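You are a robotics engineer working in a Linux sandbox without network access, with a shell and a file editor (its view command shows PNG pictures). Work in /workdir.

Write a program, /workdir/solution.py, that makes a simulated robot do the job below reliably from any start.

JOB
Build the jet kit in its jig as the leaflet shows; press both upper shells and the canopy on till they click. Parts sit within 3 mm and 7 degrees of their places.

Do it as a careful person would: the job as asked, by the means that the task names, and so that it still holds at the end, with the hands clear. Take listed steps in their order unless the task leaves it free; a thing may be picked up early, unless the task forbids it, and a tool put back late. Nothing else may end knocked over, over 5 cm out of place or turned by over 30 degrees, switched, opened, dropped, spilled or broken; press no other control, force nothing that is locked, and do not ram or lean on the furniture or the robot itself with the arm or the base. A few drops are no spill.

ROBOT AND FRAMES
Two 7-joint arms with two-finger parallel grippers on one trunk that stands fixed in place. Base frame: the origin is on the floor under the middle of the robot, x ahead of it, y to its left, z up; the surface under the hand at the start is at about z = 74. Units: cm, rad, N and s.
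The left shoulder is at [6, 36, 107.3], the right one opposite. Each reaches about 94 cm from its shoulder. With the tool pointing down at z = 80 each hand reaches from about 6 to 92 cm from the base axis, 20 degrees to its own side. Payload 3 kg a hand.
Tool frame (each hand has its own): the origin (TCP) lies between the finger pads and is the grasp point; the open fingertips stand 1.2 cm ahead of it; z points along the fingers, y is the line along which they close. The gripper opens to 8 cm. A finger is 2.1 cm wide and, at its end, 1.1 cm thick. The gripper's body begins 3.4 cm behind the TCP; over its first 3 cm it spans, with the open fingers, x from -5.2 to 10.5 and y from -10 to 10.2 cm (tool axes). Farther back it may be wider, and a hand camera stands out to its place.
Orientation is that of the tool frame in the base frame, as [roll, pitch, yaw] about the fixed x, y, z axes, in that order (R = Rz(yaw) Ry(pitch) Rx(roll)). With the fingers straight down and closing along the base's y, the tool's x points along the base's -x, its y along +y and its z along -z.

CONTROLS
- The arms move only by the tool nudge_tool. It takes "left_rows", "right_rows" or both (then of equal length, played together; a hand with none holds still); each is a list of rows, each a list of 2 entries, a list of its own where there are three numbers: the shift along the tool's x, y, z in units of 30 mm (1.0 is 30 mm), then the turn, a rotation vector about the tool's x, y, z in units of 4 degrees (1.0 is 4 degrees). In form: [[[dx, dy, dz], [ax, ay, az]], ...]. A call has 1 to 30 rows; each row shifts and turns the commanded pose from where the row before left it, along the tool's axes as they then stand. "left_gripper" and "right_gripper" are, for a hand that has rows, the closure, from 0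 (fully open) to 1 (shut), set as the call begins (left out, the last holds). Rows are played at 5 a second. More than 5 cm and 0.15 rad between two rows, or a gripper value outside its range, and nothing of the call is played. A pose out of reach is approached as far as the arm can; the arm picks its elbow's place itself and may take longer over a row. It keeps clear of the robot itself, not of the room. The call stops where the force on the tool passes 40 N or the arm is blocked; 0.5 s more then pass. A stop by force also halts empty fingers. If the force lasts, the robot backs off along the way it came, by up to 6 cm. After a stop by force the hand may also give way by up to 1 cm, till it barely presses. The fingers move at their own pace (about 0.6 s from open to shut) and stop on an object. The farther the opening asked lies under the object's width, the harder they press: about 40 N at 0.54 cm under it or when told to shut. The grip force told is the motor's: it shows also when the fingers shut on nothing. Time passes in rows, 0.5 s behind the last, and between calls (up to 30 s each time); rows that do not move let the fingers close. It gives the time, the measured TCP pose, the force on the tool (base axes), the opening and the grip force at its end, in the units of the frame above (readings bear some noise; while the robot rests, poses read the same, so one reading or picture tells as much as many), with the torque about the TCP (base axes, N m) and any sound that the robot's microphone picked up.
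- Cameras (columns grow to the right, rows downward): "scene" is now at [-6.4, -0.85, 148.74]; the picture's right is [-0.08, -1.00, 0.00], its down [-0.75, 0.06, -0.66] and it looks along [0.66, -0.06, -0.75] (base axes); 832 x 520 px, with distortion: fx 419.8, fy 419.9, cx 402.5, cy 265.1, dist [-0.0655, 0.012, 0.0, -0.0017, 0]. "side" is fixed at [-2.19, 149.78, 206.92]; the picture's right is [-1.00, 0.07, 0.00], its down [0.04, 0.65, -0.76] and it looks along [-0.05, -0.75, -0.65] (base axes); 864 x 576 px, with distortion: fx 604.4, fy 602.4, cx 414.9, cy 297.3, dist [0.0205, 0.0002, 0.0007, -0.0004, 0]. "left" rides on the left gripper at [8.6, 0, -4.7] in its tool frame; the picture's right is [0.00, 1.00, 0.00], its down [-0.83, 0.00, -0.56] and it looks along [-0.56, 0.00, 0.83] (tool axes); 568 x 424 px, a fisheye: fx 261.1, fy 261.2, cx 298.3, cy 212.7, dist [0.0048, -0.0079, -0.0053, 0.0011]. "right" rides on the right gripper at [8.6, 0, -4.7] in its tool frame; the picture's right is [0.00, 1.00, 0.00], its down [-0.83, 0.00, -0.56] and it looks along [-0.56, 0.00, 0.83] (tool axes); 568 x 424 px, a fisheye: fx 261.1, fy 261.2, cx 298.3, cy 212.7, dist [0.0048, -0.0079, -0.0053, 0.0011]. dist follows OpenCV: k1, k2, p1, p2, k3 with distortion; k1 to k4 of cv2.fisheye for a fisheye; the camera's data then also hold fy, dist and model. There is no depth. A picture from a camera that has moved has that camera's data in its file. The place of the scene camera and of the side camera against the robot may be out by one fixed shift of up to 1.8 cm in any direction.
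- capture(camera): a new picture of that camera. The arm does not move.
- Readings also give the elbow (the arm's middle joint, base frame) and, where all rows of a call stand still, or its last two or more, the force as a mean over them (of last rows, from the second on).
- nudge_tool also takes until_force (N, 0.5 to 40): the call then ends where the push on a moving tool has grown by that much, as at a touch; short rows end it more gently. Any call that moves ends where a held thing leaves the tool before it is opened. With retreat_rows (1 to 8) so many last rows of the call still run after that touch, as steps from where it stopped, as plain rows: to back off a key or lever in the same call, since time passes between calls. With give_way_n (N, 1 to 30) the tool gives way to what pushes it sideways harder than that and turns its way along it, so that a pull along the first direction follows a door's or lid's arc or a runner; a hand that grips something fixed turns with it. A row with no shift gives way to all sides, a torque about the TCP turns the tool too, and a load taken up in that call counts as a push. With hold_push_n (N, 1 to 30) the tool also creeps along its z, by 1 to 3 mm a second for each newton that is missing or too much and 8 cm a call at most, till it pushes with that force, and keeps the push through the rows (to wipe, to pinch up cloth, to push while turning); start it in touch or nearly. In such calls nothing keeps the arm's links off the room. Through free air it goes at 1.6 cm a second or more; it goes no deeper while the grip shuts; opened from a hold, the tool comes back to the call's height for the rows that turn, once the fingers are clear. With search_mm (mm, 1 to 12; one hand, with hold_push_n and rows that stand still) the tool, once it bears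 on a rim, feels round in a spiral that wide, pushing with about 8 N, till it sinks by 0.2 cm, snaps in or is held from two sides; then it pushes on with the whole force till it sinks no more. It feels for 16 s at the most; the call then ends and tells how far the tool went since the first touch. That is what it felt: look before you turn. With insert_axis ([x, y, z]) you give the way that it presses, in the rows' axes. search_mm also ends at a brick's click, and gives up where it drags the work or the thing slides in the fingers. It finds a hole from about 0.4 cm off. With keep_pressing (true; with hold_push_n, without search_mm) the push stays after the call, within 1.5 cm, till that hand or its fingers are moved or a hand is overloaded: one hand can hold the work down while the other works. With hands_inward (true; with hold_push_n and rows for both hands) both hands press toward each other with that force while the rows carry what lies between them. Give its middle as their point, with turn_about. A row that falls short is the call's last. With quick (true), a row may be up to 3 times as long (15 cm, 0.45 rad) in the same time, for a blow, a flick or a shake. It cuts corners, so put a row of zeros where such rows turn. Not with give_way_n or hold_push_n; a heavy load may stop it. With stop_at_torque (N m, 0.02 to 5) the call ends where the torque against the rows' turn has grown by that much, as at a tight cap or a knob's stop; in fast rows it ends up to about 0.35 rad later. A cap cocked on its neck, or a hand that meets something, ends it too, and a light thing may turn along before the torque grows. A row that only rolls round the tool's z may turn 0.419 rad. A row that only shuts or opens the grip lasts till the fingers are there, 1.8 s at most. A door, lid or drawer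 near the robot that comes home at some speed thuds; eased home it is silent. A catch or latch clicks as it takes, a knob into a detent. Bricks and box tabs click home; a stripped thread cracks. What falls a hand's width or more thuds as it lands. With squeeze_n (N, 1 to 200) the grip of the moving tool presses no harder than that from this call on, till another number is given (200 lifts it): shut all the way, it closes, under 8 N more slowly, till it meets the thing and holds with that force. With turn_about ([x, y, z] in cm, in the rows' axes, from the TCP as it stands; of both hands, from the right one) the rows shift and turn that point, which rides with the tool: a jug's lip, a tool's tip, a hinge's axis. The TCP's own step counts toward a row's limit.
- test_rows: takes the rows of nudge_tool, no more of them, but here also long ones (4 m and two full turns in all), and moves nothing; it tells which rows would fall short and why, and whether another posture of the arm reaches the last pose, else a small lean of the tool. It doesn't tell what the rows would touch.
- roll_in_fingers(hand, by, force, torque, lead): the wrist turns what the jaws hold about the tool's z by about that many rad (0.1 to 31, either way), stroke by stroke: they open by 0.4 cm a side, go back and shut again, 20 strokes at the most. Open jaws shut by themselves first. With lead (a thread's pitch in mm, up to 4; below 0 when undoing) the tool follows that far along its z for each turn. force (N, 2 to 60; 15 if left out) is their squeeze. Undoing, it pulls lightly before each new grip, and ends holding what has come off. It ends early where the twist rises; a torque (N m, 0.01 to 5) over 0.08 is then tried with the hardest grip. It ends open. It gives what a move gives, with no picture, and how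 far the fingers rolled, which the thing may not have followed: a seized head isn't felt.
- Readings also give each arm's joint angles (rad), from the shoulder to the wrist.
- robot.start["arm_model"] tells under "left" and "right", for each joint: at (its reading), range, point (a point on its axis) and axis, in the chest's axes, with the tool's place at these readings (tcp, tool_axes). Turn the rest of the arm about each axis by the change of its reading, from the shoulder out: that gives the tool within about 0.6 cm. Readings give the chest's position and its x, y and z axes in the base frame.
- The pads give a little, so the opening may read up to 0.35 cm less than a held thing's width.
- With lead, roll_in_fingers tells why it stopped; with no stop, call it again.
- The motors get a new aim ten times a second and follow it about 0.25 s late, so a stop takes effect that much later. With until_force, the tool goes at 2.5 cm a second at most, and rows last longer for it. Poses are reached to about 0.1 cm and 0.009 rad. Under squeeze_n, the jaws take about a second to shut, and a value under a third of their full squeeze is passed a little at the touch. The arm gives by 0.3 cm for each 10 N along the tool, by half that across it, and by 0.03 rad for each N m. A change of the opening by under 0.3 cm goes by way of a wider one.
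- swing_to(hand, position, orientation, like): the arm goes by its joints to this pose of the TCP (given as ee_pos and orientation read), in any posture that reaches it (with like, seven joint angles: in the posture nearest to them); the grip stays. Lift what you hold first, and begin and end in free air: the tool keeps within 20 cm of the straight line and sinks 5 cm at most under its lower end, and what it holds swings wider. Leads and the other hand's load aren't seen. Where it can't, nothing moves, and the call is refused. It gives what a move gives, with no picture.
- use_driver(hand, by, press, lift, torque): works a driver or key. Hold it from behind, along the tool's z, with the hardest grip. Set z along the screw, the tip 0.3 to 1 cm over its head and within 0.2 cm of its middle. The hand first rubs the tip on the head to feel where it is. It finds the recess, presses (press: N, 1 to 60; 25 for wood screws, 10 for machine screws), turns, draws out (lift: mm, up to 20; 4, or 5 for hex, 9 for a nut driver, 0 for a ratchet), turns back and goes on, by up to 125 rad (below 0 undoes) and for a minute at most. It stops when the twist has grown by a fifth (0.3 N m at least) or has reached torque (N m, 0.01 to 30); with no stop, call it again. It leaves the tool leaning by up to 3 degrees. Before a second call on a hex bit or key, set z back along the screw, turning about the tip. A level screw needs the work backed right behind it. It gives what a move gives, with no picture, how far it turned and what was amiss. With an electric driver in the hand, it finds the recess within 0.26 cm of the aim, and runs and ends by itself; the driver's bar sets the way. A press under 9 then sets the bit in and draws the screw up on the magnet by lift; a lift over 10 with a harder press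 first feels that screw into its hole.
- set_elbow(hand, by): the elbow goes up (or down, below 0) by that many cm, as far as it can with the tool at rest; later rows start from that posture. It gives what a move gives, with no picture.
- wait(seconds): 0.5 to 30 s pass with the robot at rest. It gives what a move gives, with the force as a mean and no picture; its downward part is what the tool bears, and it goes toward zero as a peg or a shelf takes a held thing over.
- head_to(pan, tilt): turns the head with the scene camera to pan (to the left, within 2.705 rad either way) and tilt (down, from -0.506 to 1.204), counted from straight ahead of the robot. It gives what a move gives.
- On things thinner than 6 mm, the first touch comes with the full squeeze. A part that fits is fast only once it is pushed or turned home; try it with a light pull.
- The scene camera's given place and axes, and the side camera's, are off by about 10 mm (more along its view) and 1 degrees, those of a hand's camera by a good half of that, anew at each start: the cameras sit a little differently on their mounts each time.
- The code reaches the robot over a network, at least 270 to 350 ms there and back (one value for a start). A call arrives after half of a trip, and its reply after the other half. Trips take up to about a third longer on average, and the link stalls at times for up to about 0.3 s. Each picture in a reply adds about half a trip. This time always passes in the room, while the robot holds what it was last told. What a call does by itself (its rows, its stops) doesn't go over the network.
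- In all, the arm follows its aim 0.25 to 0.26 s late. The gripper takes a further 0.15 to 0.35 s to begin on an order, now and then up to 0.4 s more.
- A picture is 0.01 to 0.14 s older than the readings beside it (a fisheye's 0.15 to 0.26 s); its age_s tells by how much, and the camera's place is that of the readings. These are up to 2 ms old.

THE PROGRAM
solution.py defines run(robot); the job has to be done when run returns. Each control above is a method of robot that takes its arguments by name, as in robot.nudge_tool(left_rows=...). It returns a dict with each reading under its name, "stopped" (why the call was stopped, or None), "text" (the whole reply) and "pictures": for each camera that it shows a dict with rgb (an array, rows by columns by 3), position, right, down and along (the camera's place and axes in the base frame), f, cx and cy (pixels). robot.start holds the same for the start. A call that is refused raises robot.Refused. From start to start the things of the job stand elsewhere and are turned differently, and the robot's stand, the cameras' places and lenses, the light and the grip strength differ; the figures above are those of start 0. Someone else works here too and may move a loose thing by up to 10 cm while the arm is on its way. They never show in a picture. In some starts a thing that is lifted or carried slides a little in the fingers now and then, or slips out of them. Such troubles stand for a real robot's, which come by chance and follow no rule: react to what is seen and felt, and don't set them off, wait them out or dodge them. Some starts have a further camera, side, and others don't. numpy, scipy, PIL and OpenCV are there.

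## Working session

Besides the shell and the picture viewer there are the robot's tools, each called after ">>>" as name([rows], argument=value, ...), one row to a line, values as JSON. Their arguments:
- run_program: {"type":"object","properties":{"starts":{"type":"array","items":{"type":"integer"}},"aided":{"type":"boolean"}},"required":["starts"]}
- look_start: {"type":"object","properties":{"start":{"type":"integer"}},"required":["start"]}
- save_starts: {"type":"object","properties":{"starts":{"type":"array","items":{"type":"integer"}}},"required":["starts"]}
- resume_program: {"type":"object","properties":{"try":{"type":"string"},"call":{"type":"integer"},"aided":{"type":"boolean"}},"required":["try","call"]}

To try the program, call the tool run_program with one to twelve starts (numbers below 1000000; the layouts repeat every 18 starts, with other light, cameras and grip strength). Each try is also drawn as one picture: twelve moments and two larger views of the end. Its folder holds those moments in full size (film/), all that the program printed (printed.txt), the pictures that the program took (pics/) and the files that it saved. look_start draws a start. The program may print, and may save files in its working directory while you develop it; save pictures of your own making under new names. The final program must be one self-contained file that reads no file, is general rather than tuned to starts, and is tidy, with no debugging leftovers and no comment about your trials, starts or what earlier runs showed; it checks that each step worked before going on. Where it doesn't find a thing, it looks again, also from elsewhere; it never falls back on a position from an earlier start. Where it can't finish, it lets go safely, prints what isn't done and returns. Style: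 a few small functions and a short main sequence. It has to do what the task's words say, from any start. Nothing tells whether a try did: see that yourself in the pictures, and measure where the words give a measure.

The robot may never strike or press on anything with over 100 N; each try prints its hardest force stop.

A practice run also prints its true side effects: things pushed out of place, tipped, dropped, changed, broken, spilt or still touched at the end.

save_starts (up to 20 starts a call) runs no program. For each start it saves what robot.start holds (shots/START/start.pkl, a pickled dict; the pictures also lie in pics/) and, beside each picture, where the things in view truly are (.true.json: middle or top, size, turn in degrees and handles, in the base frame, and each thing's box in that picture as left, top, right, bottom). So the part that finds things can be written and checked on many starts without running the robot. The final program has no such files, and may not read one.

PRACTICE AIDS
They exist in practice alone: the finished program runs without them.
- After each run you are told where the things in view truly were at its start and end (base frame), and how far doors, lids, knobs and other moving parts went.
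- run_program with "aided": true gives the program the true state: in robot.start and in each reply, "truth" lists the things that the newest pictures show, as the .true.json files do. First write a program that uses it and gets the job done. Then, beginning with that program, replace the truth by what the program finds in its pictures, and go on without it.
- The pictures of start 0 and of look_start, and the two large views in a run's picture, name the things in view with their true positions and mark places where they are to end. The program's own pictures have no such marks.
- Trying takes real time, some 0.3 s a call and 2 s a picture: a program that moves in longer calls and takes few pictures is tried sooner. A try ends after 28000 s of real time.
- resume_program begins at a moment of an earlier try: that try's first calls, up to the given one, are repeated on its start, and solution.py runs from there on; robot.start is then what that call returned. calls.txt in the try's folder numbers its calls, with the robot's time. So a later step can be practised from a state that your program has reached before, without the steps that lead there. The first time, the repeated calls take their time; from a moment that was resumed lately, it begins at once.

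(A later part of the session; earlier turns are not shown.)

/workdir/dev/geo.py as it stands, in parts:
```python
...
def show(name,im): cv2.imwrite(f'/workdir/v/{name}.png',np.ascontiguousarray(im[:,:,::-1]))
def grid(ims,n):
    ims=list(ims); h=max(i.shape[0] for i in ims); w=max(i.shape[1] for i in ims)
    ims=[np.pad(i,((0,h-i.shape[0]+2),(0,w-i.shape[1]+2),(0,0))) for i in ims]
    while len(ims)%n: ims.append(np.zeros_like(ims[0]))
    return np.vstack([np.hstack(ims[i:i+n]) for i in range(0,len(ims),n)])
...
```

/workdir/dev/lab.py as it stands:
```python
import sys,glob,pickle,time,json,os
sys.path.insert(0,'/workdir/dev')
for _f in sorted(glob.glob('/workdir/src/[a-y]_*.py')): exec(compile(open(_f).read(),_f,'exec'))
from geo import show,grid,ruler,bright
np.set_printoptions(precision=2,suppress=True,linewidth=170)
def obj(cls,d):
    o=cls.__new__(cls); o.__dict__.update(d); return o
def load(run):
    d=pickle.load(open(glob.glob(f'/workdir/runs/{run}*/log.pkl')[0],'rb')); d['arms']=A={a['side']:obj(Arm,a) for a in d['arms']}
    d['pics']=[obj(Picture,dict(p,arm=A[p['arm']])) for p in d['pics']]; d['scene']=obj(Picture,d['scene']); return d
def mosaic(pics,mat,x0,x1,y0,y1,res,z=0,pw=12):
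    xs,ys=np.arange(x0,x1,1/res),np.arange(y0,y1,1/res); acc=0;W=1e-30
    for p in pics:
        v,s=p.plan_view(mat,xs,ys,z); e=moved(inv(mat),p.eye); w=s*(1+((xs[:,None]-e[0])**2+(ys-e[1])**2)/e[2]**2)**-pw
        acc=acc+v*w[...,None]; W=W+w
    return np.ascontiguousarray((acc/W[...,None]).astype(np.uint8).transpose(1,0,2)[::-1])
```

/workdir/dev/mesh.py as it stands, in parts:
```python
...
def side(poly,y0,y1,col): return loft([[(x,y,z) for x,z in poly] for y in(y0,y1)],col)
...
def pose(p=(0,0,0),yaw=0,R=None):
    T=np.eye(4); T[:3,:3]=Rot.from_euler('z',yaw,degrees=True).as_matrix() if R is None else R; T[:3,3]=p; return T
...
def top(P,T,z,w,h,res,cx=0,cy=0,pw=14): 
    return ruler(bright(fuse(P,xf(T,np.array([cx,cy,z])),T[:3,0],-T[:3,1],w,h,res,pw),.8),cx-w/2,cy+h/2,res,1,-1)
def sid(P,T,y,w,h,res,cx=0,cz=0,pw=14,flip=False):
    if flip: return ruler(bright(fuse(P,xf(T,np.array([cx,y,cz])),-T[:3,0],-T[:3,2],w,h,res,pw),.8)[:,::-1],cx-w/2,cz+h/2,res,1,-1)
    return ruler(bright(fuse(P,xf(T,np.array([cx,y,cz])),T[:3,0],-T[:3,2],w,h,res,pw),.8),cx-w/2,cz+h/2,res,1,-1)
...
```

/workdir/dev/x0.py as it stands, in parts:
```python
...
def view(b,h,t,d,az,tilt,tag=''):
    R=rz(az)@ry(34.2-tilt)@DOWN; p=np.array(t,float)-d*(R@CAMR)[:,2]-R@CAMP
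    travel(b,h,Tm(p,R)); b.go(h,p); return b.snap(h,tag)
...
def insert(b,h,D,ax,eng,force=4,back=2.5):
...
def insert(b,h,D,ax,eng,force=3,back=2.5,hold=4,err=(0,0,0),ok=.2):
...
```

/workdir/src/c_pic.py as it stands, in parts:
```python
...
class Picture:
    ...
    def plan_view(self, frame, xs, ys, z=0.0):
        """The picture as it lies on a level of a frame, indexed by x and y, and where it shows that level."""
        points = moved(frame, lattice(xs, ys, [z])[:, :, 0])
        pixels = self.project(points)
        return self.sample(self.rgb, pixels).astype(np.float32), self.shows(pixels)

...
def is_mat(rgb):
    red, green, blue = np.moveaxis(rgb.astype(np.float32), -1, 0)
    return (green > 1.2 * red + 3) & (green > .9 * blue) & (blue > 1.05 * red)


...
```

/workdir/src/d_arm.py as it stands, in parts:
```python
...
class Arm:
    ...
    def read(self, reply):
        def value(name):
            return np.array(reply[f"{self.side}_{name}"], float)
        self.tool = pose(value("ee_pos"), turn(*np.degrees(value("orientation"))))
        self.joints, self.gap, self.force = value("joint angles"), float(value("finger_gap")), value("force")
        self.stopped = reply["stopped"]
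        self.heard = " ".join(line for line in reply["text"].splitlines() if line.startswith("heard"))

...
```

>>> run_program(starts=[18,19,21,22,24,25,27,28,31,35], aided=true)

```text
start 18: the program ran to its end; ended at 182 s after 121 calls; force stops 0; side effects: none; picture: runs/022_start18/film.png
truly, at the start (base frame, cm): nose ballast middle [56.5, 39.0, 74.7], turned -143.0 degrees; cockpit tub middle [46.5, -14.3, 75.0], turned 83.0 degrees; ejection seat middle [47.3, 2.3, 75.5], turned -3.0 degrees; ejection seat middle [47.2, -8.3, 75.5], turned -111.0 degrees; air intake middle [64.4, 16.6, 76.1], turned -160.0 degrees; jet engine middle [54.5, -11.2, 76.0], turned -180.0 degrees; exhaust nozzle middle [53.0, -29.1, 76.1], turned 18.0 degrees; port kit wing middle [72.8, -31.0, 76.7], turned -90.0 degrees; tail fin middle [52.5, -41.9, 77.9], turned -90.0 degrees; air intake middle [57.7, 7.2, 76.1], turned -148.0 degrees; jet engine middle [54.5, -21.0, 76.0], turned -180.0 degrees; exhaust nozzle middle [53.0, -34.9, 76.1], turned 18.0 degrees; starboard kit wing middle [71.7, -41.0, 76.7], turned -90.0 degrees; tail fin middle [57.3, -41.9, 77.9], turned -90.0 degrees; spar carrier middle [72.7, 22.0, 76.2], turned -90.0 degrees; tailplane middle [71.9, 35.8, 75.9], turned -151.0 degrees
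truly, at the end (base frame, cm): nose ballast middle [56.5, 39.0, 74.7], turned -143.0 degrees; cockpit tub middle [46.5, -14.3, 75.0], turned 83.0 degrees; ejection seat middle [47.3, 2.3, 75.5], turned -3.0 degrees; ejection seat middle [47.2, -8.3, 75.5], turned -111.0 degrees; air intake middle [64.4, 16.6, 76.1], turned -160.0 degrees; jet engine middle [54.5, -11.2, 76.0], turned -180.0 degrees; exhaust nozzle middle [53.0, -29.1, 76.1], turned 18.0 degrees; port kit wing middle [72.8, -31.0, 76.7], turned -90.0 degrees; tail fin middle [52.5, -41.9, 77.9], turned -90.0 degrees; air intake middle [57.7, 7.2, 76.1], turned -148.0 degrees; jet engine middle [54.5, -21.0, 76.0], turned -180.0 degrees; exhaust nozzle middle [53.0, -34.9, 76.1], turned 18.0 degrees; starboard kit wing middle [71.7, -41.0, 76.7], turned -90.0 degrees; tail fin middle [57.3, -41.9, 77.9], turned -90.0 degrees; spar carrier middle [72.7, 22.0, 76.2], turned -90.0 degrees; tailplane middle [71.9, 35.8, 75.9], turned -151.0 degrees
[ 0.2  0.  -1.1] [64.53 -1.  ] 0.18 [-0.1  0.3 -0. ] [64.54 -0.97] 0.19  [65.5  0. ]

start 19: the program ran to its end; ended at 216 s after 133 calls; force stops 0; side effects: none; picture: runs/022_start19/film.png
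truly, at the start (base frame, cm): nose ballast middle [67.8, -6.4, 75.7], turned 107.0 degrees; cockpit tub middle [73.5, 38.5, 76.0], turned -64.0 degrees; ejection seat middle [73.6, 33.2, 76.5], turned 176.0 degrees; ejection seat middle [80.2, -13.4, 76.5], turned -169.0 degrees; air intake middle [64.5, 34.7, 76.1], turned -15.0 degrees; jet engine middle [64.5, -1.2, 76.0], turned -180.0 degrees; exhaust nozzle middle [63.0, -19.1, 76.1], turned 18.0 degrees; port kit wing middle [82.8, -21.0, 76.7], turned -90.0 degrees; tail fin middle [62.5, -31.9, 77.9], turned -90.0 degrees; air intake middle [64.9, 14.8, 76.1], turned 73.0 degrees; jet engine middle [64.5, -11.0, 76.0], turned -180.0 degrees; exhaust nozzle middle [63.0, -24.9, 76.1], turned 18.0 degrees; starboard kit wing middle [81.7, -31.0, 76.7], turned -90.0 degrees; tail fin middle [67.3, -31.9, 77.9], turned -90.0 degrees; spar carrier middle [89.9, 32.0, 76.2], turned -70.0 degrees; tailplane middle [88.0, 48.1, 75.3], turned -145.0 degrees
truly, at the end (base frame, cm): nose ballast middle [67.8, -6.4, 75.7], turned 107.0 degrees; cockpit tub middle [73.5, 38.5, 76.0], turned -64.0 degrees; ejection seat middle [73.6, 33.2, 76.5], turned 176.0 degrees; ejection seat middle [80.2, -13.4, 76.5], turned -169.0 degrees; air intake middle [64.5, 34.7, 76.1], turned -15.0 degrees; jet engine middle [64.5, -1.2, 76.0], turned -180.0 degrees; exhaust nozzle middle [63.0, -19.1, 76.1], turned 18.0 degrees; port kit wing middle [82.8, -21.0, 76.7], turned -90.0 degrees; tail fin middle [62.5, -31.9, 77.9], turned -90.0 degrees; air intake middle [64.9, 14.8, 76.1], turned 73.0 degrees; jet engine middle [64.5, -11.0, 76.0], turned -180.0 degrees; exhaust nozzle middle [63.0, -24.9, 76.1], turned 18.0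 degrees; starboard kit wing middle [81.7, -31.0, 76.7], turned -90.0 degrees; tail fin middle [67.3, -31.9, 77.9], turned -90.0 degrees; spar carrier middle [89.9, 32.0, 76.2], turned -70.0 degrees; tailplane middle [88.0, 48.1, 75.3], turned -145.0 degrees
[ 0.2  0.2 -0.7] [76.47  8.97] 0.21 [-0.3 -0.1 -0.2] [74.48  8.92] 0.19  [75.6 10.1]

start 21: the program ran to its end; ended at 200 s after 135 calls; force stops 0; side effects: none; picture: runs/022_start21/film.png
truly, at the start (base frame, cm): nose ballast middle [38.8, 12.8, 75.7], turned 0.0 degrees; cockpit tub middle [34.0, 7.0, 76.0], turned -1.0 degrees; ejection seat middle [64.2, 6.9, 76.5], turned 120.0 degrees; ejection seat middle [33.6, -28.6, 76.5], turned -10.0 degrees; air intake middle [58.1, 46.4, 75.1], turned 155.0 degrees; jet engine middle [39.5, -6.2, 76.0], turned 180.0 degrees; exhaust nozzle middle [38.0, -24.1, 76.1], turned 18.0 degrees; port kit wing middle [57.8, -26.0, 76.7], turned -90.0 degrees; tail fin middle [37.5, -37.0, 77.9], turned -90.0 degrees; air intake middle [31.1, 14.4, 74.7], turned 65.0 degrees; jet engine middle [39.5, -16.0, 76.0], turned 180.0 degrees; exhaust nozzle middle [38.0, -29.9, 76.1], turned 18.0 degrees; starboard kit wing middle [56.7, -36.0, 76.7], turned -90.0 degrees; tail fin middle [42.3, -37.0, 77.9], turned -90.0 degrees; spar carrier middle [55.6, 27.6, 76.2], turned 112.0 degrees; tailplane middle [56.7, 37.0, 75.9], turned -90.0 degrees
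truly, at the end (base frame, cm): nose ballast middle [38.8, 12.8, 75.7], turned 0.0 degrees; cockpit tub middle [34.0, 7.0, 76.0], turned -1.0 degrees; ejection seat middle [64.2, 6.9, 76.5], turned 120.0 degrees; ejection seat middle [33.6, -28.6, 76.5], turned -10.0 degrees; air intake middle [58.1, 46.4, 75.1], turned 155.0 degrees; jet engine middle [39.5, -6.2, 76.0], turned 180.0 degrees; exhaust nozzle middle [38.0, -24.1, 76.1], turned 18.0 degrees; port kit wing middle [57.8, -26.0, 76.7], turned -90.0 degrees; tail fin middle [37.5, -37.0, 77.9], turned -90.0 degrees; air intake middle [31.1, 14.4, 74.7], turned 65.0 degrees; jet engine middle [39.5, -16.0, 76.0], turned 180.0 degrees; exhaust nozzle middle [38.0, -29.9, 76.1], turned 18.0 degrees; starboard kit wing middle [56.7, -36.0, 76.7], turned -90.0 degrees; tail fin middle [42.3, -37.0, 77.9], turned -90.0 degrees; spar carrier middle [48.4, 30.6, 76.2], turned 110.0 degrees; tailplane middle [56.7, 37.0, 75.9], turned -90.0 degrees
[-0.  -0.1 -0.8] [49.52  5.96] 0.21 [-0.5  0.  -0.8] [49.46  6.  ] 0.19  [50.5  5.1]

start 22: the program ran to its end; ended at 182 s after 125 calls; force stops 0; side effects: none; picture: runs/022_start22/film.png
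truly, at the start (base frame, cm): nose ballast middle [40.7, 21.3, 75.7], turned -57.0 degrees; cockpit tub middle [38.8, 11.5, 76.0], turned -29.0 degrees; ejection seat middle [43.2, 39.6, 76.5], turned 37.0 degrees; ejection seat middle [54.7, 42.1, 76.5], turned 144.0 degrees; air intake middle [46.9, 20.9, 76.1], turned -33.0 degrees; jet engine middle [44.5, 3.8, 76.0], turned -180.0 degrees; exhaust nozzle middle [43.0, -14.1, 76.1], turned 18.0 degrees; port kit wing middle [62.8, -16.0, 76.7], turned -90.0 degrees; tail fin middle [42.5, -26.9, 77.9], turned -90.0 degrees; air intake middle [48.3, 36.2, 76.1], turned 33.0 degrees; jet engine middle [44.5, -6.0, 76.0], turned -180.0 degrees; exhaust nozzle middle [43.0, -19.9, 76.1], turned 18.0 degrees; starboard kit wing middle [61.7, -26.0, 76.7], turned -90.0 degrees; tail fin middle [47.3, -26.9, 77.9], turned -90.0 degrees; spar carrier middle [74.1, 36.0, 75.7], turned -75.0 degrees; tailplane middle [60.7, 58.0, 74.9], turned 133.0 degrees
truly, at the end (base frame, cm): nose ballast middle [40.7, 21.3, 75.7], turned -57.0 degrees; cockpit tub middle [38.8, 11.5, 76.0], turned -29.0 degrees; ejection seat middle [43.2, 39.6, 76.5], turned 37.0 degrees; ejection seat middle [54.7, 42.1, 76.5], turned 144.0 degrees; air intake middle [46.9, 20.9, 76.1], turned -33.0 degrees; jet engine middle [44.5, 3.8, 76.0], turned -180.0 degrees; exhaust nozzle middle [43.0, -14.1, 76.1], turned 18.0 degrees; port kit wing middle [62.8, -16.0, 76.7], turned -90.0 degrees; tail fin middle [42.5, -26.9, 77.9], turned -90.0 degrees; air intake middle [48.3, 36.2, 76.1], turned 33.0 degrees; jet engine middle [44.5, -6.0, 76.0], turned -180.0 degrees; exhaust nozzle middle [43.0, -19.9, 76.1], turned 18.0 degrees; starboard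 kit wing middle [61.7, -26.0, 76.7], turned -90.0 degrees; tail fin middle [47.3, -26.9, 77.9], turned -90.0 degrees; spar carrier middle [74.1, 36.0, 75.7], turned -75.0 degrees; tailplane middle [60.7, 58.0, 74.9], turned 133.0 degrees
[ 0.1  0.1 -0.8] [56.52 14.03] 0.20 [ 0.3 -0.4 -0. ] [56.54 15.97] 0.19  [55.5 15.1]

start 24: the program ran to its end; ended at 194 s after 127 calls; force stops 0; side effects: none; picture: runs/022_start24/film.png
truly, at the start (base frame, cm): nose ballast middle [48.6, 4.5, 75.7], turned 144.0 degrees; cockpit tub middle [53.0, 10.8, 76.0], turned 6.0 degrees; ejection seat middle [46.1, -17.0, 75.5], turned -64.0 degrees; ejection seat middle [46.1, 31.5, 74.7], turned -163.0 degrees; air intake middle [72.1, 26.0, 76.1], turned -75.0 degrees; jet engine middle [54.5, -1.2, 76.0], turned -180.0 degrees; exhaust nozzle middle [53.0, -19.1, 76.1], turned 18.0 degrees; port kit wing middle [72.8, -21.0, 76.7], turned -90.0 degrees; tail fin middle [52.5, -31.9, 77.9], turned -90.0 degrees; air intake middle [81.7, 49.9, 74.7], turned -32.0 degrees; jet engine middle [54.5, -11.0, 76.0], turned -180.0 degrees; exhaust nozzle middle [53.0, -24.9, 76.1], turned 18.0 degrees; starboard kit wing middle [71.7, -31.0, 76.7], turned -90.0 degrees; tail fin middle [57.3, -31.9, 77.9], turned -90.0 degrees; spar carrier middle [80.2, 33.1, 76.2], turned -85.0 degrees; tailplane middle [69.3, 50.9, 75.1], turned -165.0 degrees
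truly, at the end (base frame, cm): nose ballast middle [48.6, 4.5, 75.7], turned 144.0 degrees; cockpit tub middle [53.0, 10.8, 76.0], turned 6.0 degrees; ejection seat middle [46.1, -17.0, 75.5], turned -64.0 degrees; ejection seat middle [46.1, 31.5, 74.7], turned -163.0 degrees; air intake middle [72.1, 26.0, 76.1], turned -75.0 degrees; jet engine middle [54.5, -1.2, 76.0], turned -180.0 degrees; exhaust nozzle middle [53.0, -19.1, 76.1], turned 18.0 degrees; port kit wing middle [72.8, -21.0, 76.7], turned -90.0 degrees; tail fin middle [52.5, -31.9, 77.9], turned -90.0 degrees; air intake middle [81.7, 49.9, 74.7], turned -32.0 degrees; jet engine middle [54.5, -11.0, 76.0], turned -180.0 degrees; exhaust nozzle middle [53.0, -24.9, 76.1], turned 18.0 degrees; starboard kit wing middle [71.7, -31.0, 76.7], turned -90.0 degrees; tail fin middle [57.3, -31.9, 77.9], turned -90.0 degrees; spar carrier middle [80.2, 33.1, 76.2], turned -85.0 degrees; tailplane middle [69.3, 50.9, 75.1], turned -165.0 degrees
[ 0.3 -0.2 -0.5] [64.54  9.02] 0.21 [-0.3  0.5  2.1] [64.55  9.06] 0.22  [65.5 10.1]

start 25: the program ran to its end; ended at 193 s after 127 calls; force stops 0; side effects: none; picture: runs/022_start25/film.png
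truly, at the start (base frame, cm): nose ballast middle [62.0, 3.2, 75.7], turned -10.0 degrees; cockpit tub middle [38.0, 35.9, 75.9], turned 25.0 degrees; ejection seat middle [66.5, 5.6, 76.5], turned 36.0 degrees; ejection seat middle [36.3, -21.4, 75.5], turned 117.0 degrees; air intake middle [46.2, 35.2, 76.1], turned 8.0 degrees; jet engine middle [44.5, -11.2, 76.0], turned -180.0 degrees; exhaust nozzle middle [43.0, -29.1, 76.1], turned 18.0 degrees; port kit wing middle [62.8, -31.0, 76.7], turned -90.0 degrees; tail fin middle [42.5, -41.9, 77.9], turned -90.0 degrees; air intake middle [36.7, 0.5, 75.1], turned 85.0 degrees; jet engine middle [44.5, -21.0, 76.0], turned -180.0 degrees; exhaust nozzle middle [43.0, -34.9, 76.1], turned 18.0 degrees; starboard kit wing middle [61.7, -41.0, 76.7], turned -90.0 degrees; tail fin middle [47.3, -41.9, 77.9], turned -90.0 degrees; spar carrier middle [62.7, 22.0, 76.2], turned -90.0 degrees; tailplane middle [61.7, 32.1, 75.9], turned -90.0 degrees
truly, at the end (base frame, cm): nose ballast middle [62.0, 3.2, 75.7], turned -10.0 degrees; cockpit tub middle [38.0, 35.9, 75.9], turned 25.0 degrees; ejection seat middle [66.5, 5.6, 76.5], turned 36.0 degrees; ejection seat middle [36.3, -21.4, 75.5], turned 117.0 degrees; air intake middle [46.2, 35.2, 76.1], turned 8.0 degrees; jet engine middle [44.5, -11.2, 76.0], turned -180.0 degrees; exhaust nozzle middle [43.0, -29.1, 76.1], turned 18.0 degrees; port kit wing middle [62.8, -31.0, 76.7], turned -90.0 degrees; tail fin middle [42.5, -41.9, 77.9], turned -90.0 degrees; air intake middle [36.7, 0.5, 75.1], turned 85.0 degrees; jet engine middle [44.5, -21.0, 76.0], turned -180.0 degrees; exhaust nozzle middle [43.0, -34.9, 76.1], turned 18.0 degrees; starboard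 kit wing middle [61.7, -41.0, 76.7], turned -90.0 degrees; tail fin middle [47.3, -41.9, 77.9], turned -90.0 degrees; spar carrier middle [62.7, 22.0, 76.2], turned -90.0 degrees; tailplane middle [61.7, 32.1, 75.9], turned -90.0 degrees
[ 1.4  0.3 -0.3] [54.52  0.99] 0.20 [-0.2 -0.4 -1.1] [54.48  0.97] 0.19  [55.5 -0.1]

start 27: the program ran to its end; ended at 199 s after 125 calls; force stops 0; side effects: none; picture: runs/022_start27/film.png
truly, at the start (base frame, cm): nose ballast middle [69.0, 22.9, 75.7], turned -145.0 degrees; cockpit tub middle [65.8, 2.1, 76.0], turned -170.0 degrees; ejection seat middle [78.9, 17.2, 76.5], turned 28.0 degrees; ejection seat middle [63.2, -2.5, 76.5], turned -141.0 degrees; air intake middle [73.5, 40.0, 74.7], turned -10.0 degrees; jet engine middle [64.5, -11.2, 76.0], turned 180.0 degrees; exhaust nozzle middle [63.0, -29.1, 76.1], turned 18.0 degrees; port kit wing middle [82.8, -31.0, 76.7], turned -90.0 degrees; tail fin middle [62.5, -42.0, 77.9], turned -90.0 degrees; air intake middle [83.0, 12.7, 76.1], turned 77.0 degrees; jet engine middle [64.5, -21.0, 76.0], turned 180.0 degrees; exhaust nozzle middle [63.0, -34.9, 76.1], turned 18.0 degrees; starboard kit wing middle [81.7, -41.0, 76.7], turned -90.0 degrees; tail fin middle [67.3, -42.0, 77.9], turned -90.0 degrees; spar carrier middle [82.7, 22.0, 76.2], turned -90.0 degrees; tailplane middle [89.2, 39.1, 75.4], turned 39.0 degrees
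truly, at the end (base frame, cm): nose ballast middle [69.0, 22.9, 75.7], turned -145.0 degrees; cockpit tub middle [65.8, 2.1, 76.0], turned -170.0 degrees; ejection seat middle [78.9, 17.2, 76.5], turned 28.0 degrees; ejection seat middle [63.2, -2.5, 76.5], turned -141.0 degrees; air intake middle [73.5, 40.0, 74.7], turned -10.0 degrees; jet engine middle [64.5, -11.2, 76.0], turned 180.0 degrees; exhaust nozzle middle [63.0, -29.1, 76.1], turned 18.0 degrees; port kit wing middle [82.8, -31.0, 76.7], turned -90.0 degrees; tail fin middle [62.5, -42.0, 77.9], turned -90.0 degrees; air intake middle [83.0, 12.7, 76.1], turned 77.0 degrees; jet engine middle [64.5, -21.0, 76.0], turned 180.0 degrees; exhaust nozzle middle [63.0, -34.9, 76.1], turned 18.0 degrees; starboard kit wing middle [81.7, -41.0, 76.7], turned -90.0 degrees; tail fin middle [67.3, -42.0, 77.9], turned -90.0 degrees; spar carrier middle [82.7, 22.0, 76.2], turned -90.0 degrees; tailplane middle [89.2, 39.1, 75.4], turned 39.0 degrees
[-0.6  0.8  0.8] [76.47 -1.05] 0.19 [ 0.2 -0.3  1.2] [74.5 -1.1] 0.18  [75.5 -0.1]

start 28: the program ran to its end; ended at 203 s after 133 calls; force stops 0; side effects: none; picture: runs/022_start28/film.png
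truly, at the start (base frame, cm): nose ballast middle [30.7, -8.2, 75.7], turned -143.0 degrees; cockpit tub middle [26.4, 13.0, 75.0], turned -90.0 degrees; ejection seat middle [38.4, 32.1, 76.5], turned -107.0 degrees; ejection seat middle [47.6, -13.3, 76.5], turned -91.0 degrees; air intake middle [55.0, 19.6, 76.1], turned 2.0 degrees; jet engine middle [34.5, -1.2, 76.0], turned 180.0 degrees; exhaust nozzle middle [33.0, -19.1, 76.1], turned 18.0 degrees; port kit wing middle [52.8, -21.0, 76.7], turned -90.0 degrees; tail fin middle [32.5, -32.0, 77.9], turned -90.0 degrees; air intake middle [36.4, 11.1, 76.1], turned 130.0 degrees; jet engine middle [34.5, -11.0, 76.0], turned 180.0 degrees; exhaust nozzle middle [33.0, -24.9, 76.1], turned 18.0 degrees; starboard kit wing middle [51.7, -31.0, 76.7], turned -90.0 degrees; tail fin middle [37.3, -32.0, 77.9], turned -90.0 degrees; spar carrier middle [53.3, 33.1, 76.2], turned -104.0 degrees; tailplane middle [51.7, 42.0, 75.9], turned -90.0 degrees
truly, at the end (base frame, cm): nose ballast middle [30.7, -8.2, 75.7], turned -143.0 degrees; cockpit tub middle [26.4, 13.0, 75.0], turned -90.0 degrees; ejection seat middle [38.4, 32.1, 76.5], turned -107.0 degrees; ejection seat middle [47.6, -13.3, 76.5], turned -91.0 degrees; air intake middle [55.0, 19.6, 76.1], turned 2.0 degrees; jet engine middle [34.5, -1.2, 76.0], turned 180.0 degrees; exhaust nozzle middle [33.0, -19.1, 76.1], turned 18.0 degrees; port kit wing middle [52.8, -21.0, 76.7], turned -90.0 degrees; tail fin middle [32.5, -32.0, 77.9], turned -90.0 degrees; air intake middle [36.4, 11.1, 76.1], turned 130.0 degrees; jet engine middle [34.5, -11.0, 76.0], turned 180.0 degrees; exhaust nozzle middle [33.0, -24.9, 76.1], turned 18.0 degrees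; starboard kit wing middle [51.7, -31.0, 76.7], turned -90.0 degrees; tail fin middle [37.3, -32.0, 77.9], turned -90.0 degrees; spar carrier middle [53.3, 33.1, 76.2], turned -104.0 degrees; tailplane middle [51.7, 42.0, 75.9], turned -90.0 degrees
[-0.1 -0.2  0.6] [44.53 10.98] 0.18 [-0.2  0.2 -1.5] [44.47 10.96] 0.21  [45.4 10.1]

start 31: the program ran to its end; ended at 189 s after 123 calls; force stops 0; side effects: none; picture: runs/022_start31/film.png
truly, at the start (base frame, cm): nose ballast middle [31.4, 0.2, 75.7], turned 9.0 degrees; cockpit tub middle [29.3, 16.7, 76.0], turned 165.0 degrees; ejection seat middle [27.4, -0.1, 75.5], turned -78.0 degrees; ejection seat middle [58.4, 33.3, 76.5], turned -170.0 degrees; air intake middle [52.4, 30.3, 76.1], turned 2.0 degrees; jet engine middle [34.5, 3.8, 76.0], turned -180.0 degrees; exhaust nozzle middle [33.0, -14.1, 76.1], turned 18.0 degrees; port kit wing middle [52.8, -16.0, 76.7], turned -90.0 degrees; tail fin middle [32.5, -26.9, 77.9], turned -90.0 degrees; air intake middle [46.0, 42.6, 76.1], turned 107.0 degrees; jet engine middle [34.5, -6.0, 76.0], turned -180.0 degrees; exhaust nozzle middle [33.0, -19.9, 76.1], turned 18.0 degrees; starboard kit wing middle [51.7, -26.0, 76.7], turned -90.0 degrees; tail fin middle [37.3, -26.9, 77.9], turned -90.0 degrees; spar carrier middle [52.7, 37.0, 76.2], turned -90.0 degrees; tailplane middle [51.6, 55.8, 75.1], turned 1.0 degrees
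truly, at the end (base frame, cm): nose ballast middle [31.4, 0.2, 75.7], turned 9.0 degrees; cockpit tub middle [29.3, 16.7, 76.0], turned 165.0 degrees; ejection seat middle [27.4, -0.1, 75.5], turned -78.0 degrees; ejection seat middle [58.4, 33.3, 76.5], turned -170.0 degrees; air intake middle [52.4, 30.3, 76.1], turned 2.0 degrees; jet engine middle [34.5, 3.8, 76.0], turned -180.0 degrees; exhaust nozzle middle [33.0, -14.1, 76.1], turned 18.0 degrees; port kit wing middle [52.8, -16.0, 76.7], turned -90.0 degrees; tail fin middle [32.5, -26.9, 77.9], turned -90.0 degrees; air intake middle [46.0, 42.6, 76.1], turned 107.0 degrees; jet engine middle [34.5, -6.0, 76.0], turned -180.0 degrees; exhaust nozzle middle [33.0, -19.9, 76.1], turned 18.0 degrees; starboard kit wing middle [51.7, -26.0, 76.7], turned -90.0 degrees; tail fin middle [37.3, -26.9, 77.9], turned -90.0 degrees; spar carrier middle [52.7, 37.0, 76.2], turned -90.0 degrees; tailplane middle [51.6, 55.8, 75.1], turned 1.0 degrees
[ 0.2 -0.5  0.7] [46.47 16.01] 0.19 [ 0.3  0.3 -0.1] [44.55 14.08] 0.19  [45.6 15.1]

start 35: the program ran to its end; ended at 222 s after 139 calls; force stops 0; side effects: none; picture: runs/022_start35/film.png
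truly, at the start (base frame, cm): nose ballast middle [60.5, 39.2, 74.7], turned 132.0 degrees; cockpit tub middle [61.4, -3.0, 76.0], turned -62.0 degrees; ejection seat middle [92.1, 17.0, 76.5], turned 133.0 degrees; ejection seat middle [55.5, -15.4, 75.5], turned -51.0 degrees; air intake middle [67.8, 21.1, 76.1], turned 133.0 degrees; jet engine middle [64.5, -11.2, 76.0], turned -180.0 degrees; exhaust nozzle middle [63.0, -29.1, 76.1], turned 18.0 degrees; port kit wing middle [82.8, -31.0, 76.7], turned -90.0 degrees; tail fin middle [62.5, -41.9, 77.9], turned -90.0 degrees; air intake middle [88.3, 5.3, 76.1], turned 30.0 degrees; jet engine middle [64.5, -21.0, 76.0], turned -180.0 degrees; exhaust nozzle middle [63.0, -34.9, 76.1], turned 18.0 degrees; starboard kit wing middle [81.7, -41.0, 76.7], turned -90.0 degrees; tail fin middle [67.3, -41.9, 77.9], turned -90.0 degrees; spar carrier middle [75.3, 22.9, 76.2], turned -2.0 degrees; tailplane middle [82.2, 41.7, 75.0], turned -34.0 degrees
truly, at the end (base frame, cm): nose ballast middle [60.5, 39.2, 74.7], turned 132.0 degrees; cockpit tub middle [61.4, -3.0, 76.0], turned -62.0 degrees; ejection seat middle [92.1, 17.0, 76.5], turned 133.0 degrees; ejection seat middle [55.5, -15.4, 75.5], turned -51.0 degrees; air intake middle [67.8, 21.1, 76.1], turned 133.0 degrees; jet engine middle [64.5, -11.2, 76.0], turned -180.0 degrees; exhaust nozzle middle [63.0, -29.1, 76.1], turned 18.0 degrees; port kit wing middle [82.8, -31.0, 76.7], turned -90.0 degrees; tail fin middle [62.5, -41.9, 77.9], turned -90.0 degrees; air intake middle [88.3, 5.3, 76.1], turned 30.0 degrees; jet engine middle [64.5, -21.0, 76.0], turned -180.0 degrees; exhaust nozzle middle [63.0, -34.9, 76.1], turned 18.0 degrees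; starboard kit wing middle [81.7, -41.0, 76.7], turned -90.0 degrees; tail fin middle [67.3, -41.9, 77.9], turned -90.0 degrees; spar carrier middle [75.3, 22.9, 76.2], turned -2.0 degrees; tailplane middle [82.2, 41.7, 75.0], turned -34.0 degrees
[0.3 0.  0.1] [74.46  0.99] 0.20 [-0.7 -0.1 -0. ] [74.47  1.06] 0.19  [75.4  0.1]
```

```bash
cd /workdir
python3 - <<'E'
exec(open('/workdir/dev/lab.py').read())
o=[]
for r in(18,19,21,22,24,25,27,28,31,35):
    d=load(f'022_start{r}'); P=[p for p in d['pics'] if p.tag=='s']; o.append(mosaic(P,d['mat'],-55,50,-23,23,9,1,40))
    s=''
    for p in P[::3]:
        v,sh=p.plan_view(d['mat'],np.arange(-36,46,.5),np.arange(-16,16,.5)); m=np.median(v[sh&is_mat(v)],0)
        xs,ys=np.arange(-59,69,.5),np.arange(-20,19.5,.5); v,sh=p.plan_view(d['mat'],xs,ys,-1); sh&=~((abs(xs[:,None]-5)<43)&(abs(ys)<18)); t=np.median(v[sh],0)
        s+=f'{p.arm.side[0]}{m.astype(int)}{t.astype(int)} '
    print(r,s)
show('a',grid(o,2))
E
```

```text
18 l[54 81 70][161 149 134] l[59 87 75][161 147 128] l[48 71 61][191 176 156] r[64 97 85][145 133 114] r[45 68 60][142 133 115] r[51 78 68][152 140 119] 
19 l[56 91 85][170 169 161] l[57 91 84][172 169 158] l[48 78 73][190 188 179] r[ 68 107  94][150 144 123] r[ 68 103  90][177 173 151] r[52 83 71][162 156 133] 
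21 l[ 63 108 101][203 211 200] l[ 65 109 101][195 203 190] l[54 88 83][209 217 207] r[58 91 83][139 132 119] r[ 66 103  94][215 209 194] r[47 74 67][164 155 140] 
22 l[60 94 82][187 179 162] l[59 91 80][161 153 135] l[53 82 72][211 201 181] r[ 65 101  89][157 148 128] r[52 81 71][176 169 154] r[42 66 57][151 142 123] 
24 l[50 83 76][167 167 156] l[53 87 80][149 150 137] l[38 64 58][157 157 148] r[58 92 82][152 144 127] r[ 75 116 105][234 226 209] r[50 78 69][158 150 131] 
25 l[55 83 73][189 180 161] l[60 90 80][174 165 146] l[40 62 54][195 184 167] r[52 84 74][135 131 114] r[45 72 64][154 156 145] r[44 71 63][141 136 118] 
27 l[62 96 86][200 193 177] l[ 66 101  91][194 187 171] l[61 93 83][223 214 196] r[55 90 81][121 119 104] r[56 89 80][176 174 158] r[45 73 65][154 152 133] 
28 l[ 70 107  94][241 231 208] l[ 72 109  97][198 188 167] l[66 96 85][238 227 204] r[46 73 64][123 117 100] r[55 87 76][164 157 140] r[38 62 53][147 141 122] 
31 l[51 77 64][177 166 143] l[55 81 68][164 152 126] l[49 75 62][186 173 150] r[50 74 63][129 117  98] r[55 82 71][158 147 125] r[33 51 42][124 112  93] 
35 l[49 77 73][153 146 141] l[55 84 80][164 156 147] l[46 71 67][207 199 192] r[57 88 82][144 134 122] r[53 81 75][155 146 138] r[50 77 71][136 124 112] 
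```

View /workdir/v/a.png

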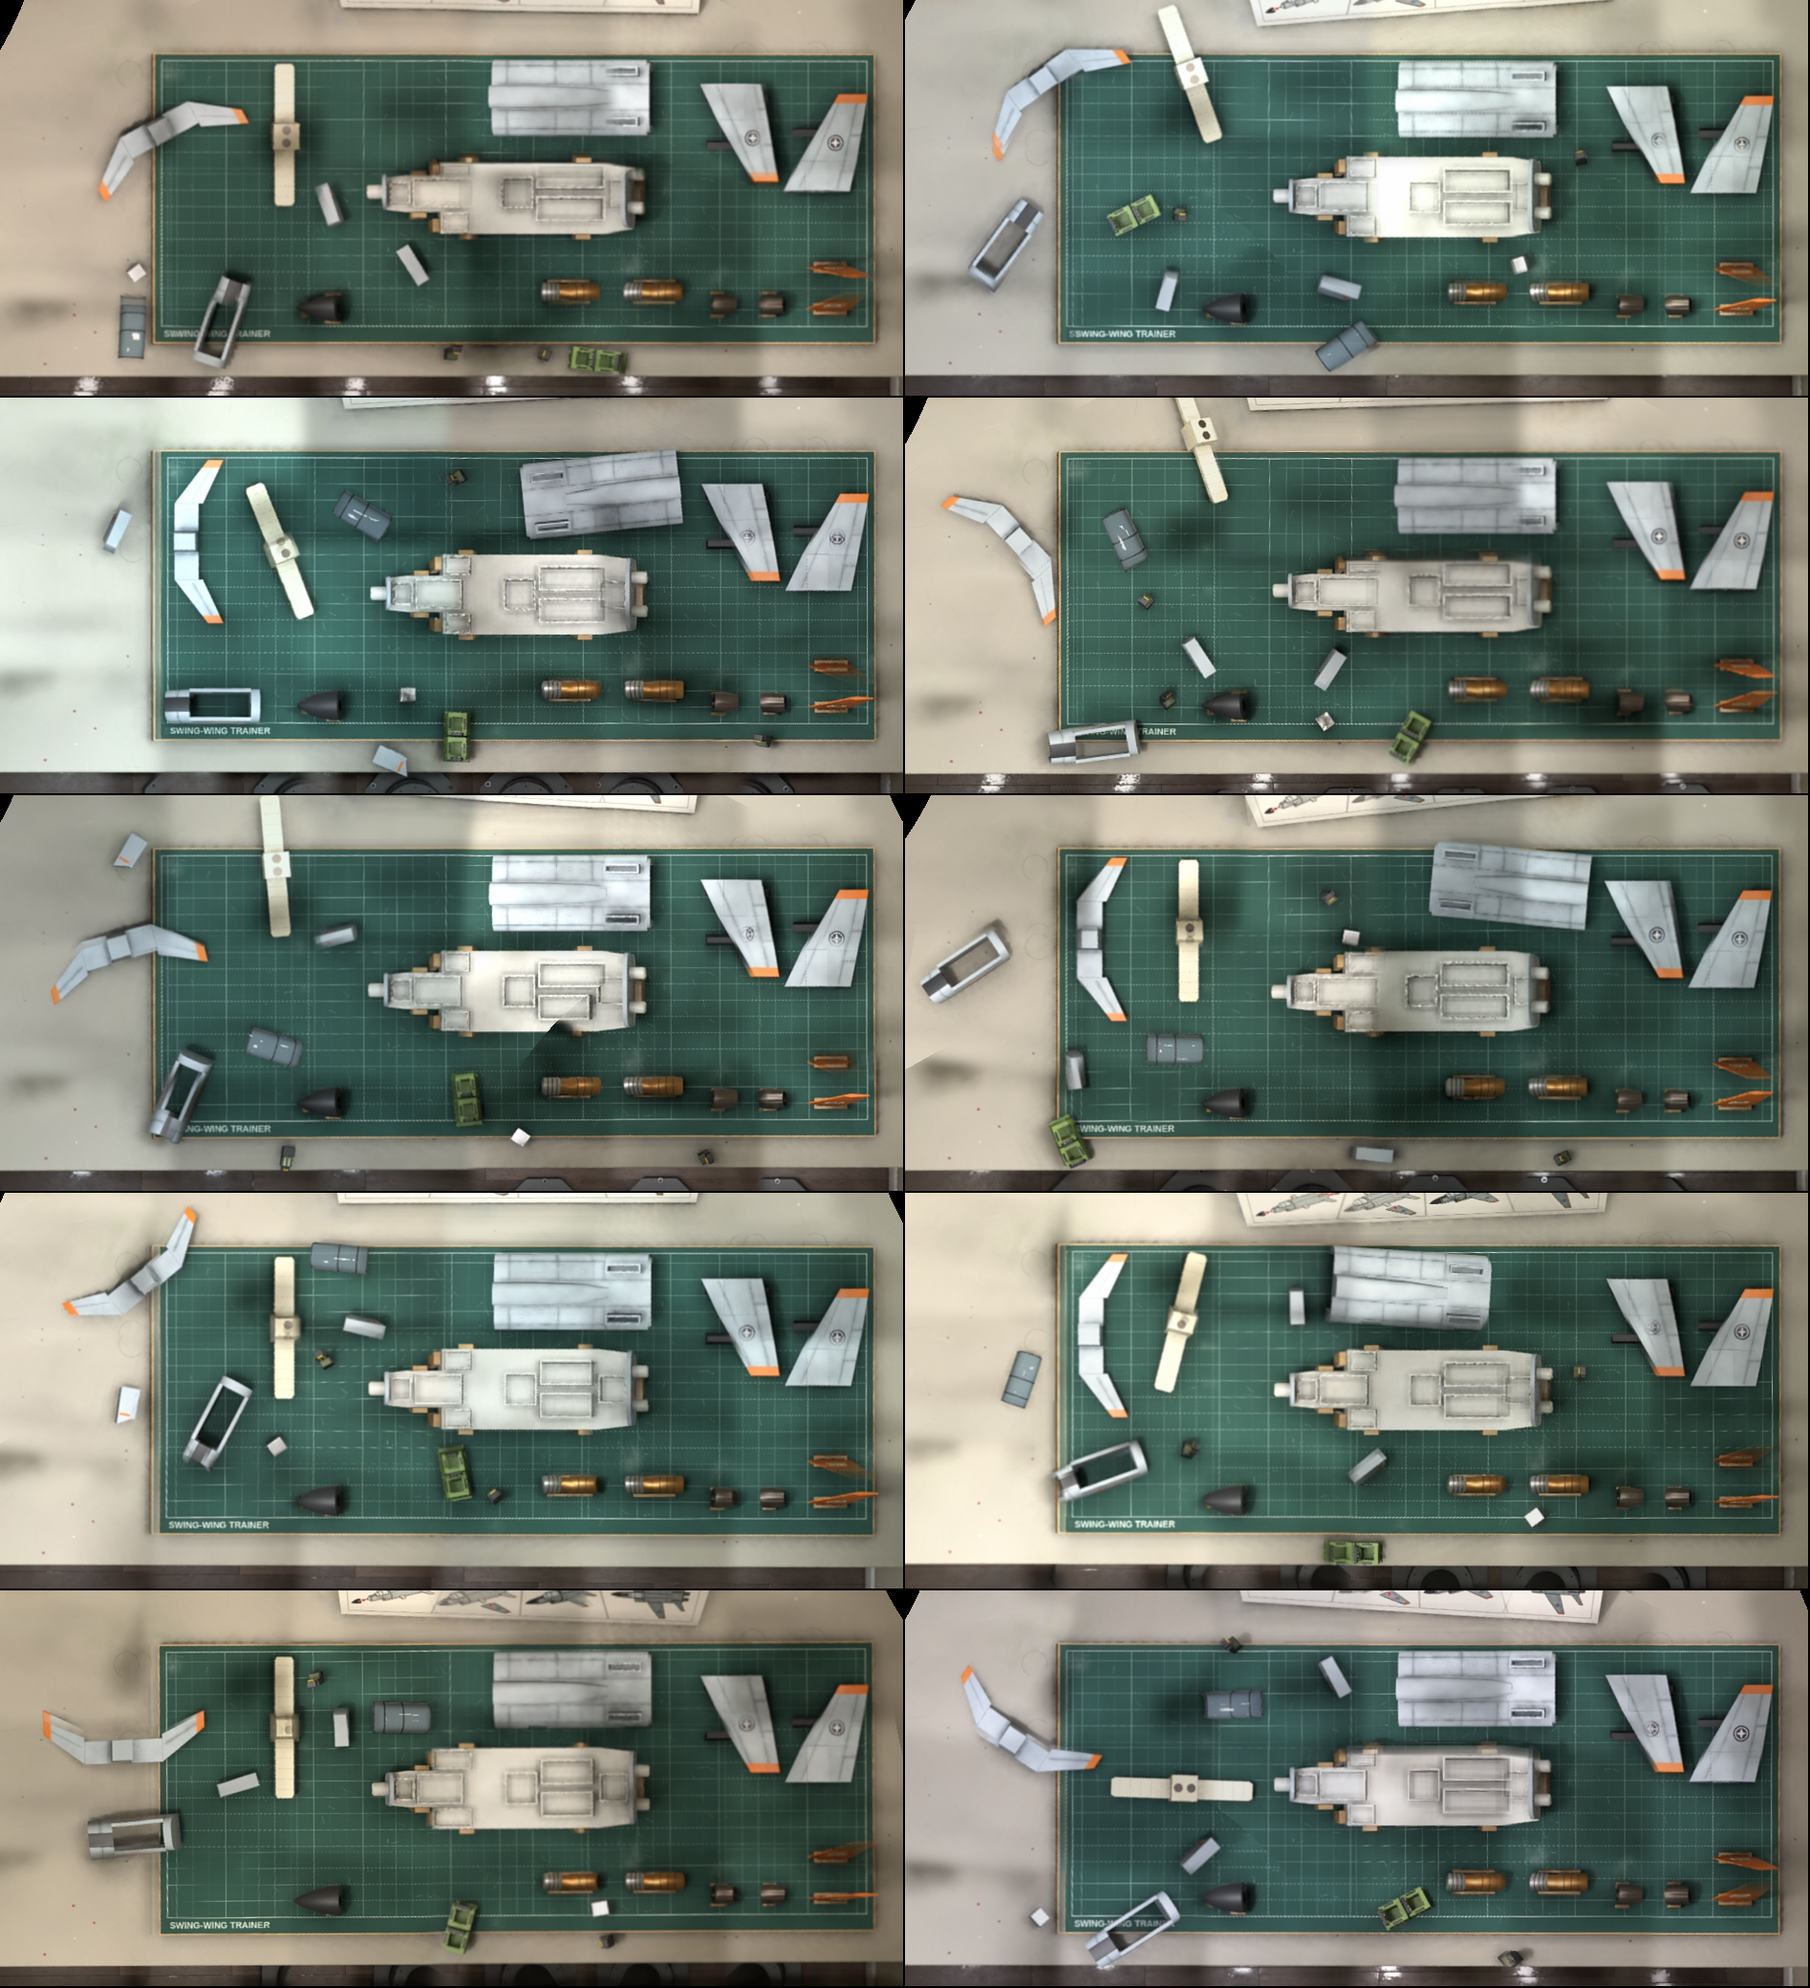

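```bash
cd /workdir; python3 - <<'E'
import sys; sys.path.insert(0,'dev')
from mesh import *
J=pose([65.5,0,75],-90)
A=load('006_start15',(-15,5))+load('006_start10',(-20,10)); B=load('007_start12',(-10,5)); C=load('008_start12',(-10,5))
print(sorted(set(p['tag'] for p in A)),sorted(set(p['tag'] for p in B)),sorted(set(p['tag'] for p in C)))
o=[top(A,J,2.0,36,14,36,4,0),sid(A,J,-5,36,7,36,4,2.5,8)]
show('a',grid(o,1))
o=[top(B+C,J,.6,44,14,30,27,-10,10),top(B+C,J,1.3,24,16,30,37,7,10)]
show('b',grid(o,1))
E
```

```text
['fromnose', 'fromtail', 'hi', 'near', 'top'] ['engine', 'fin', 'nozzle', 'pwing', 'rear', 'swing'] ['fin', 'grip', 'pwing', 'rear', 'swing']
```

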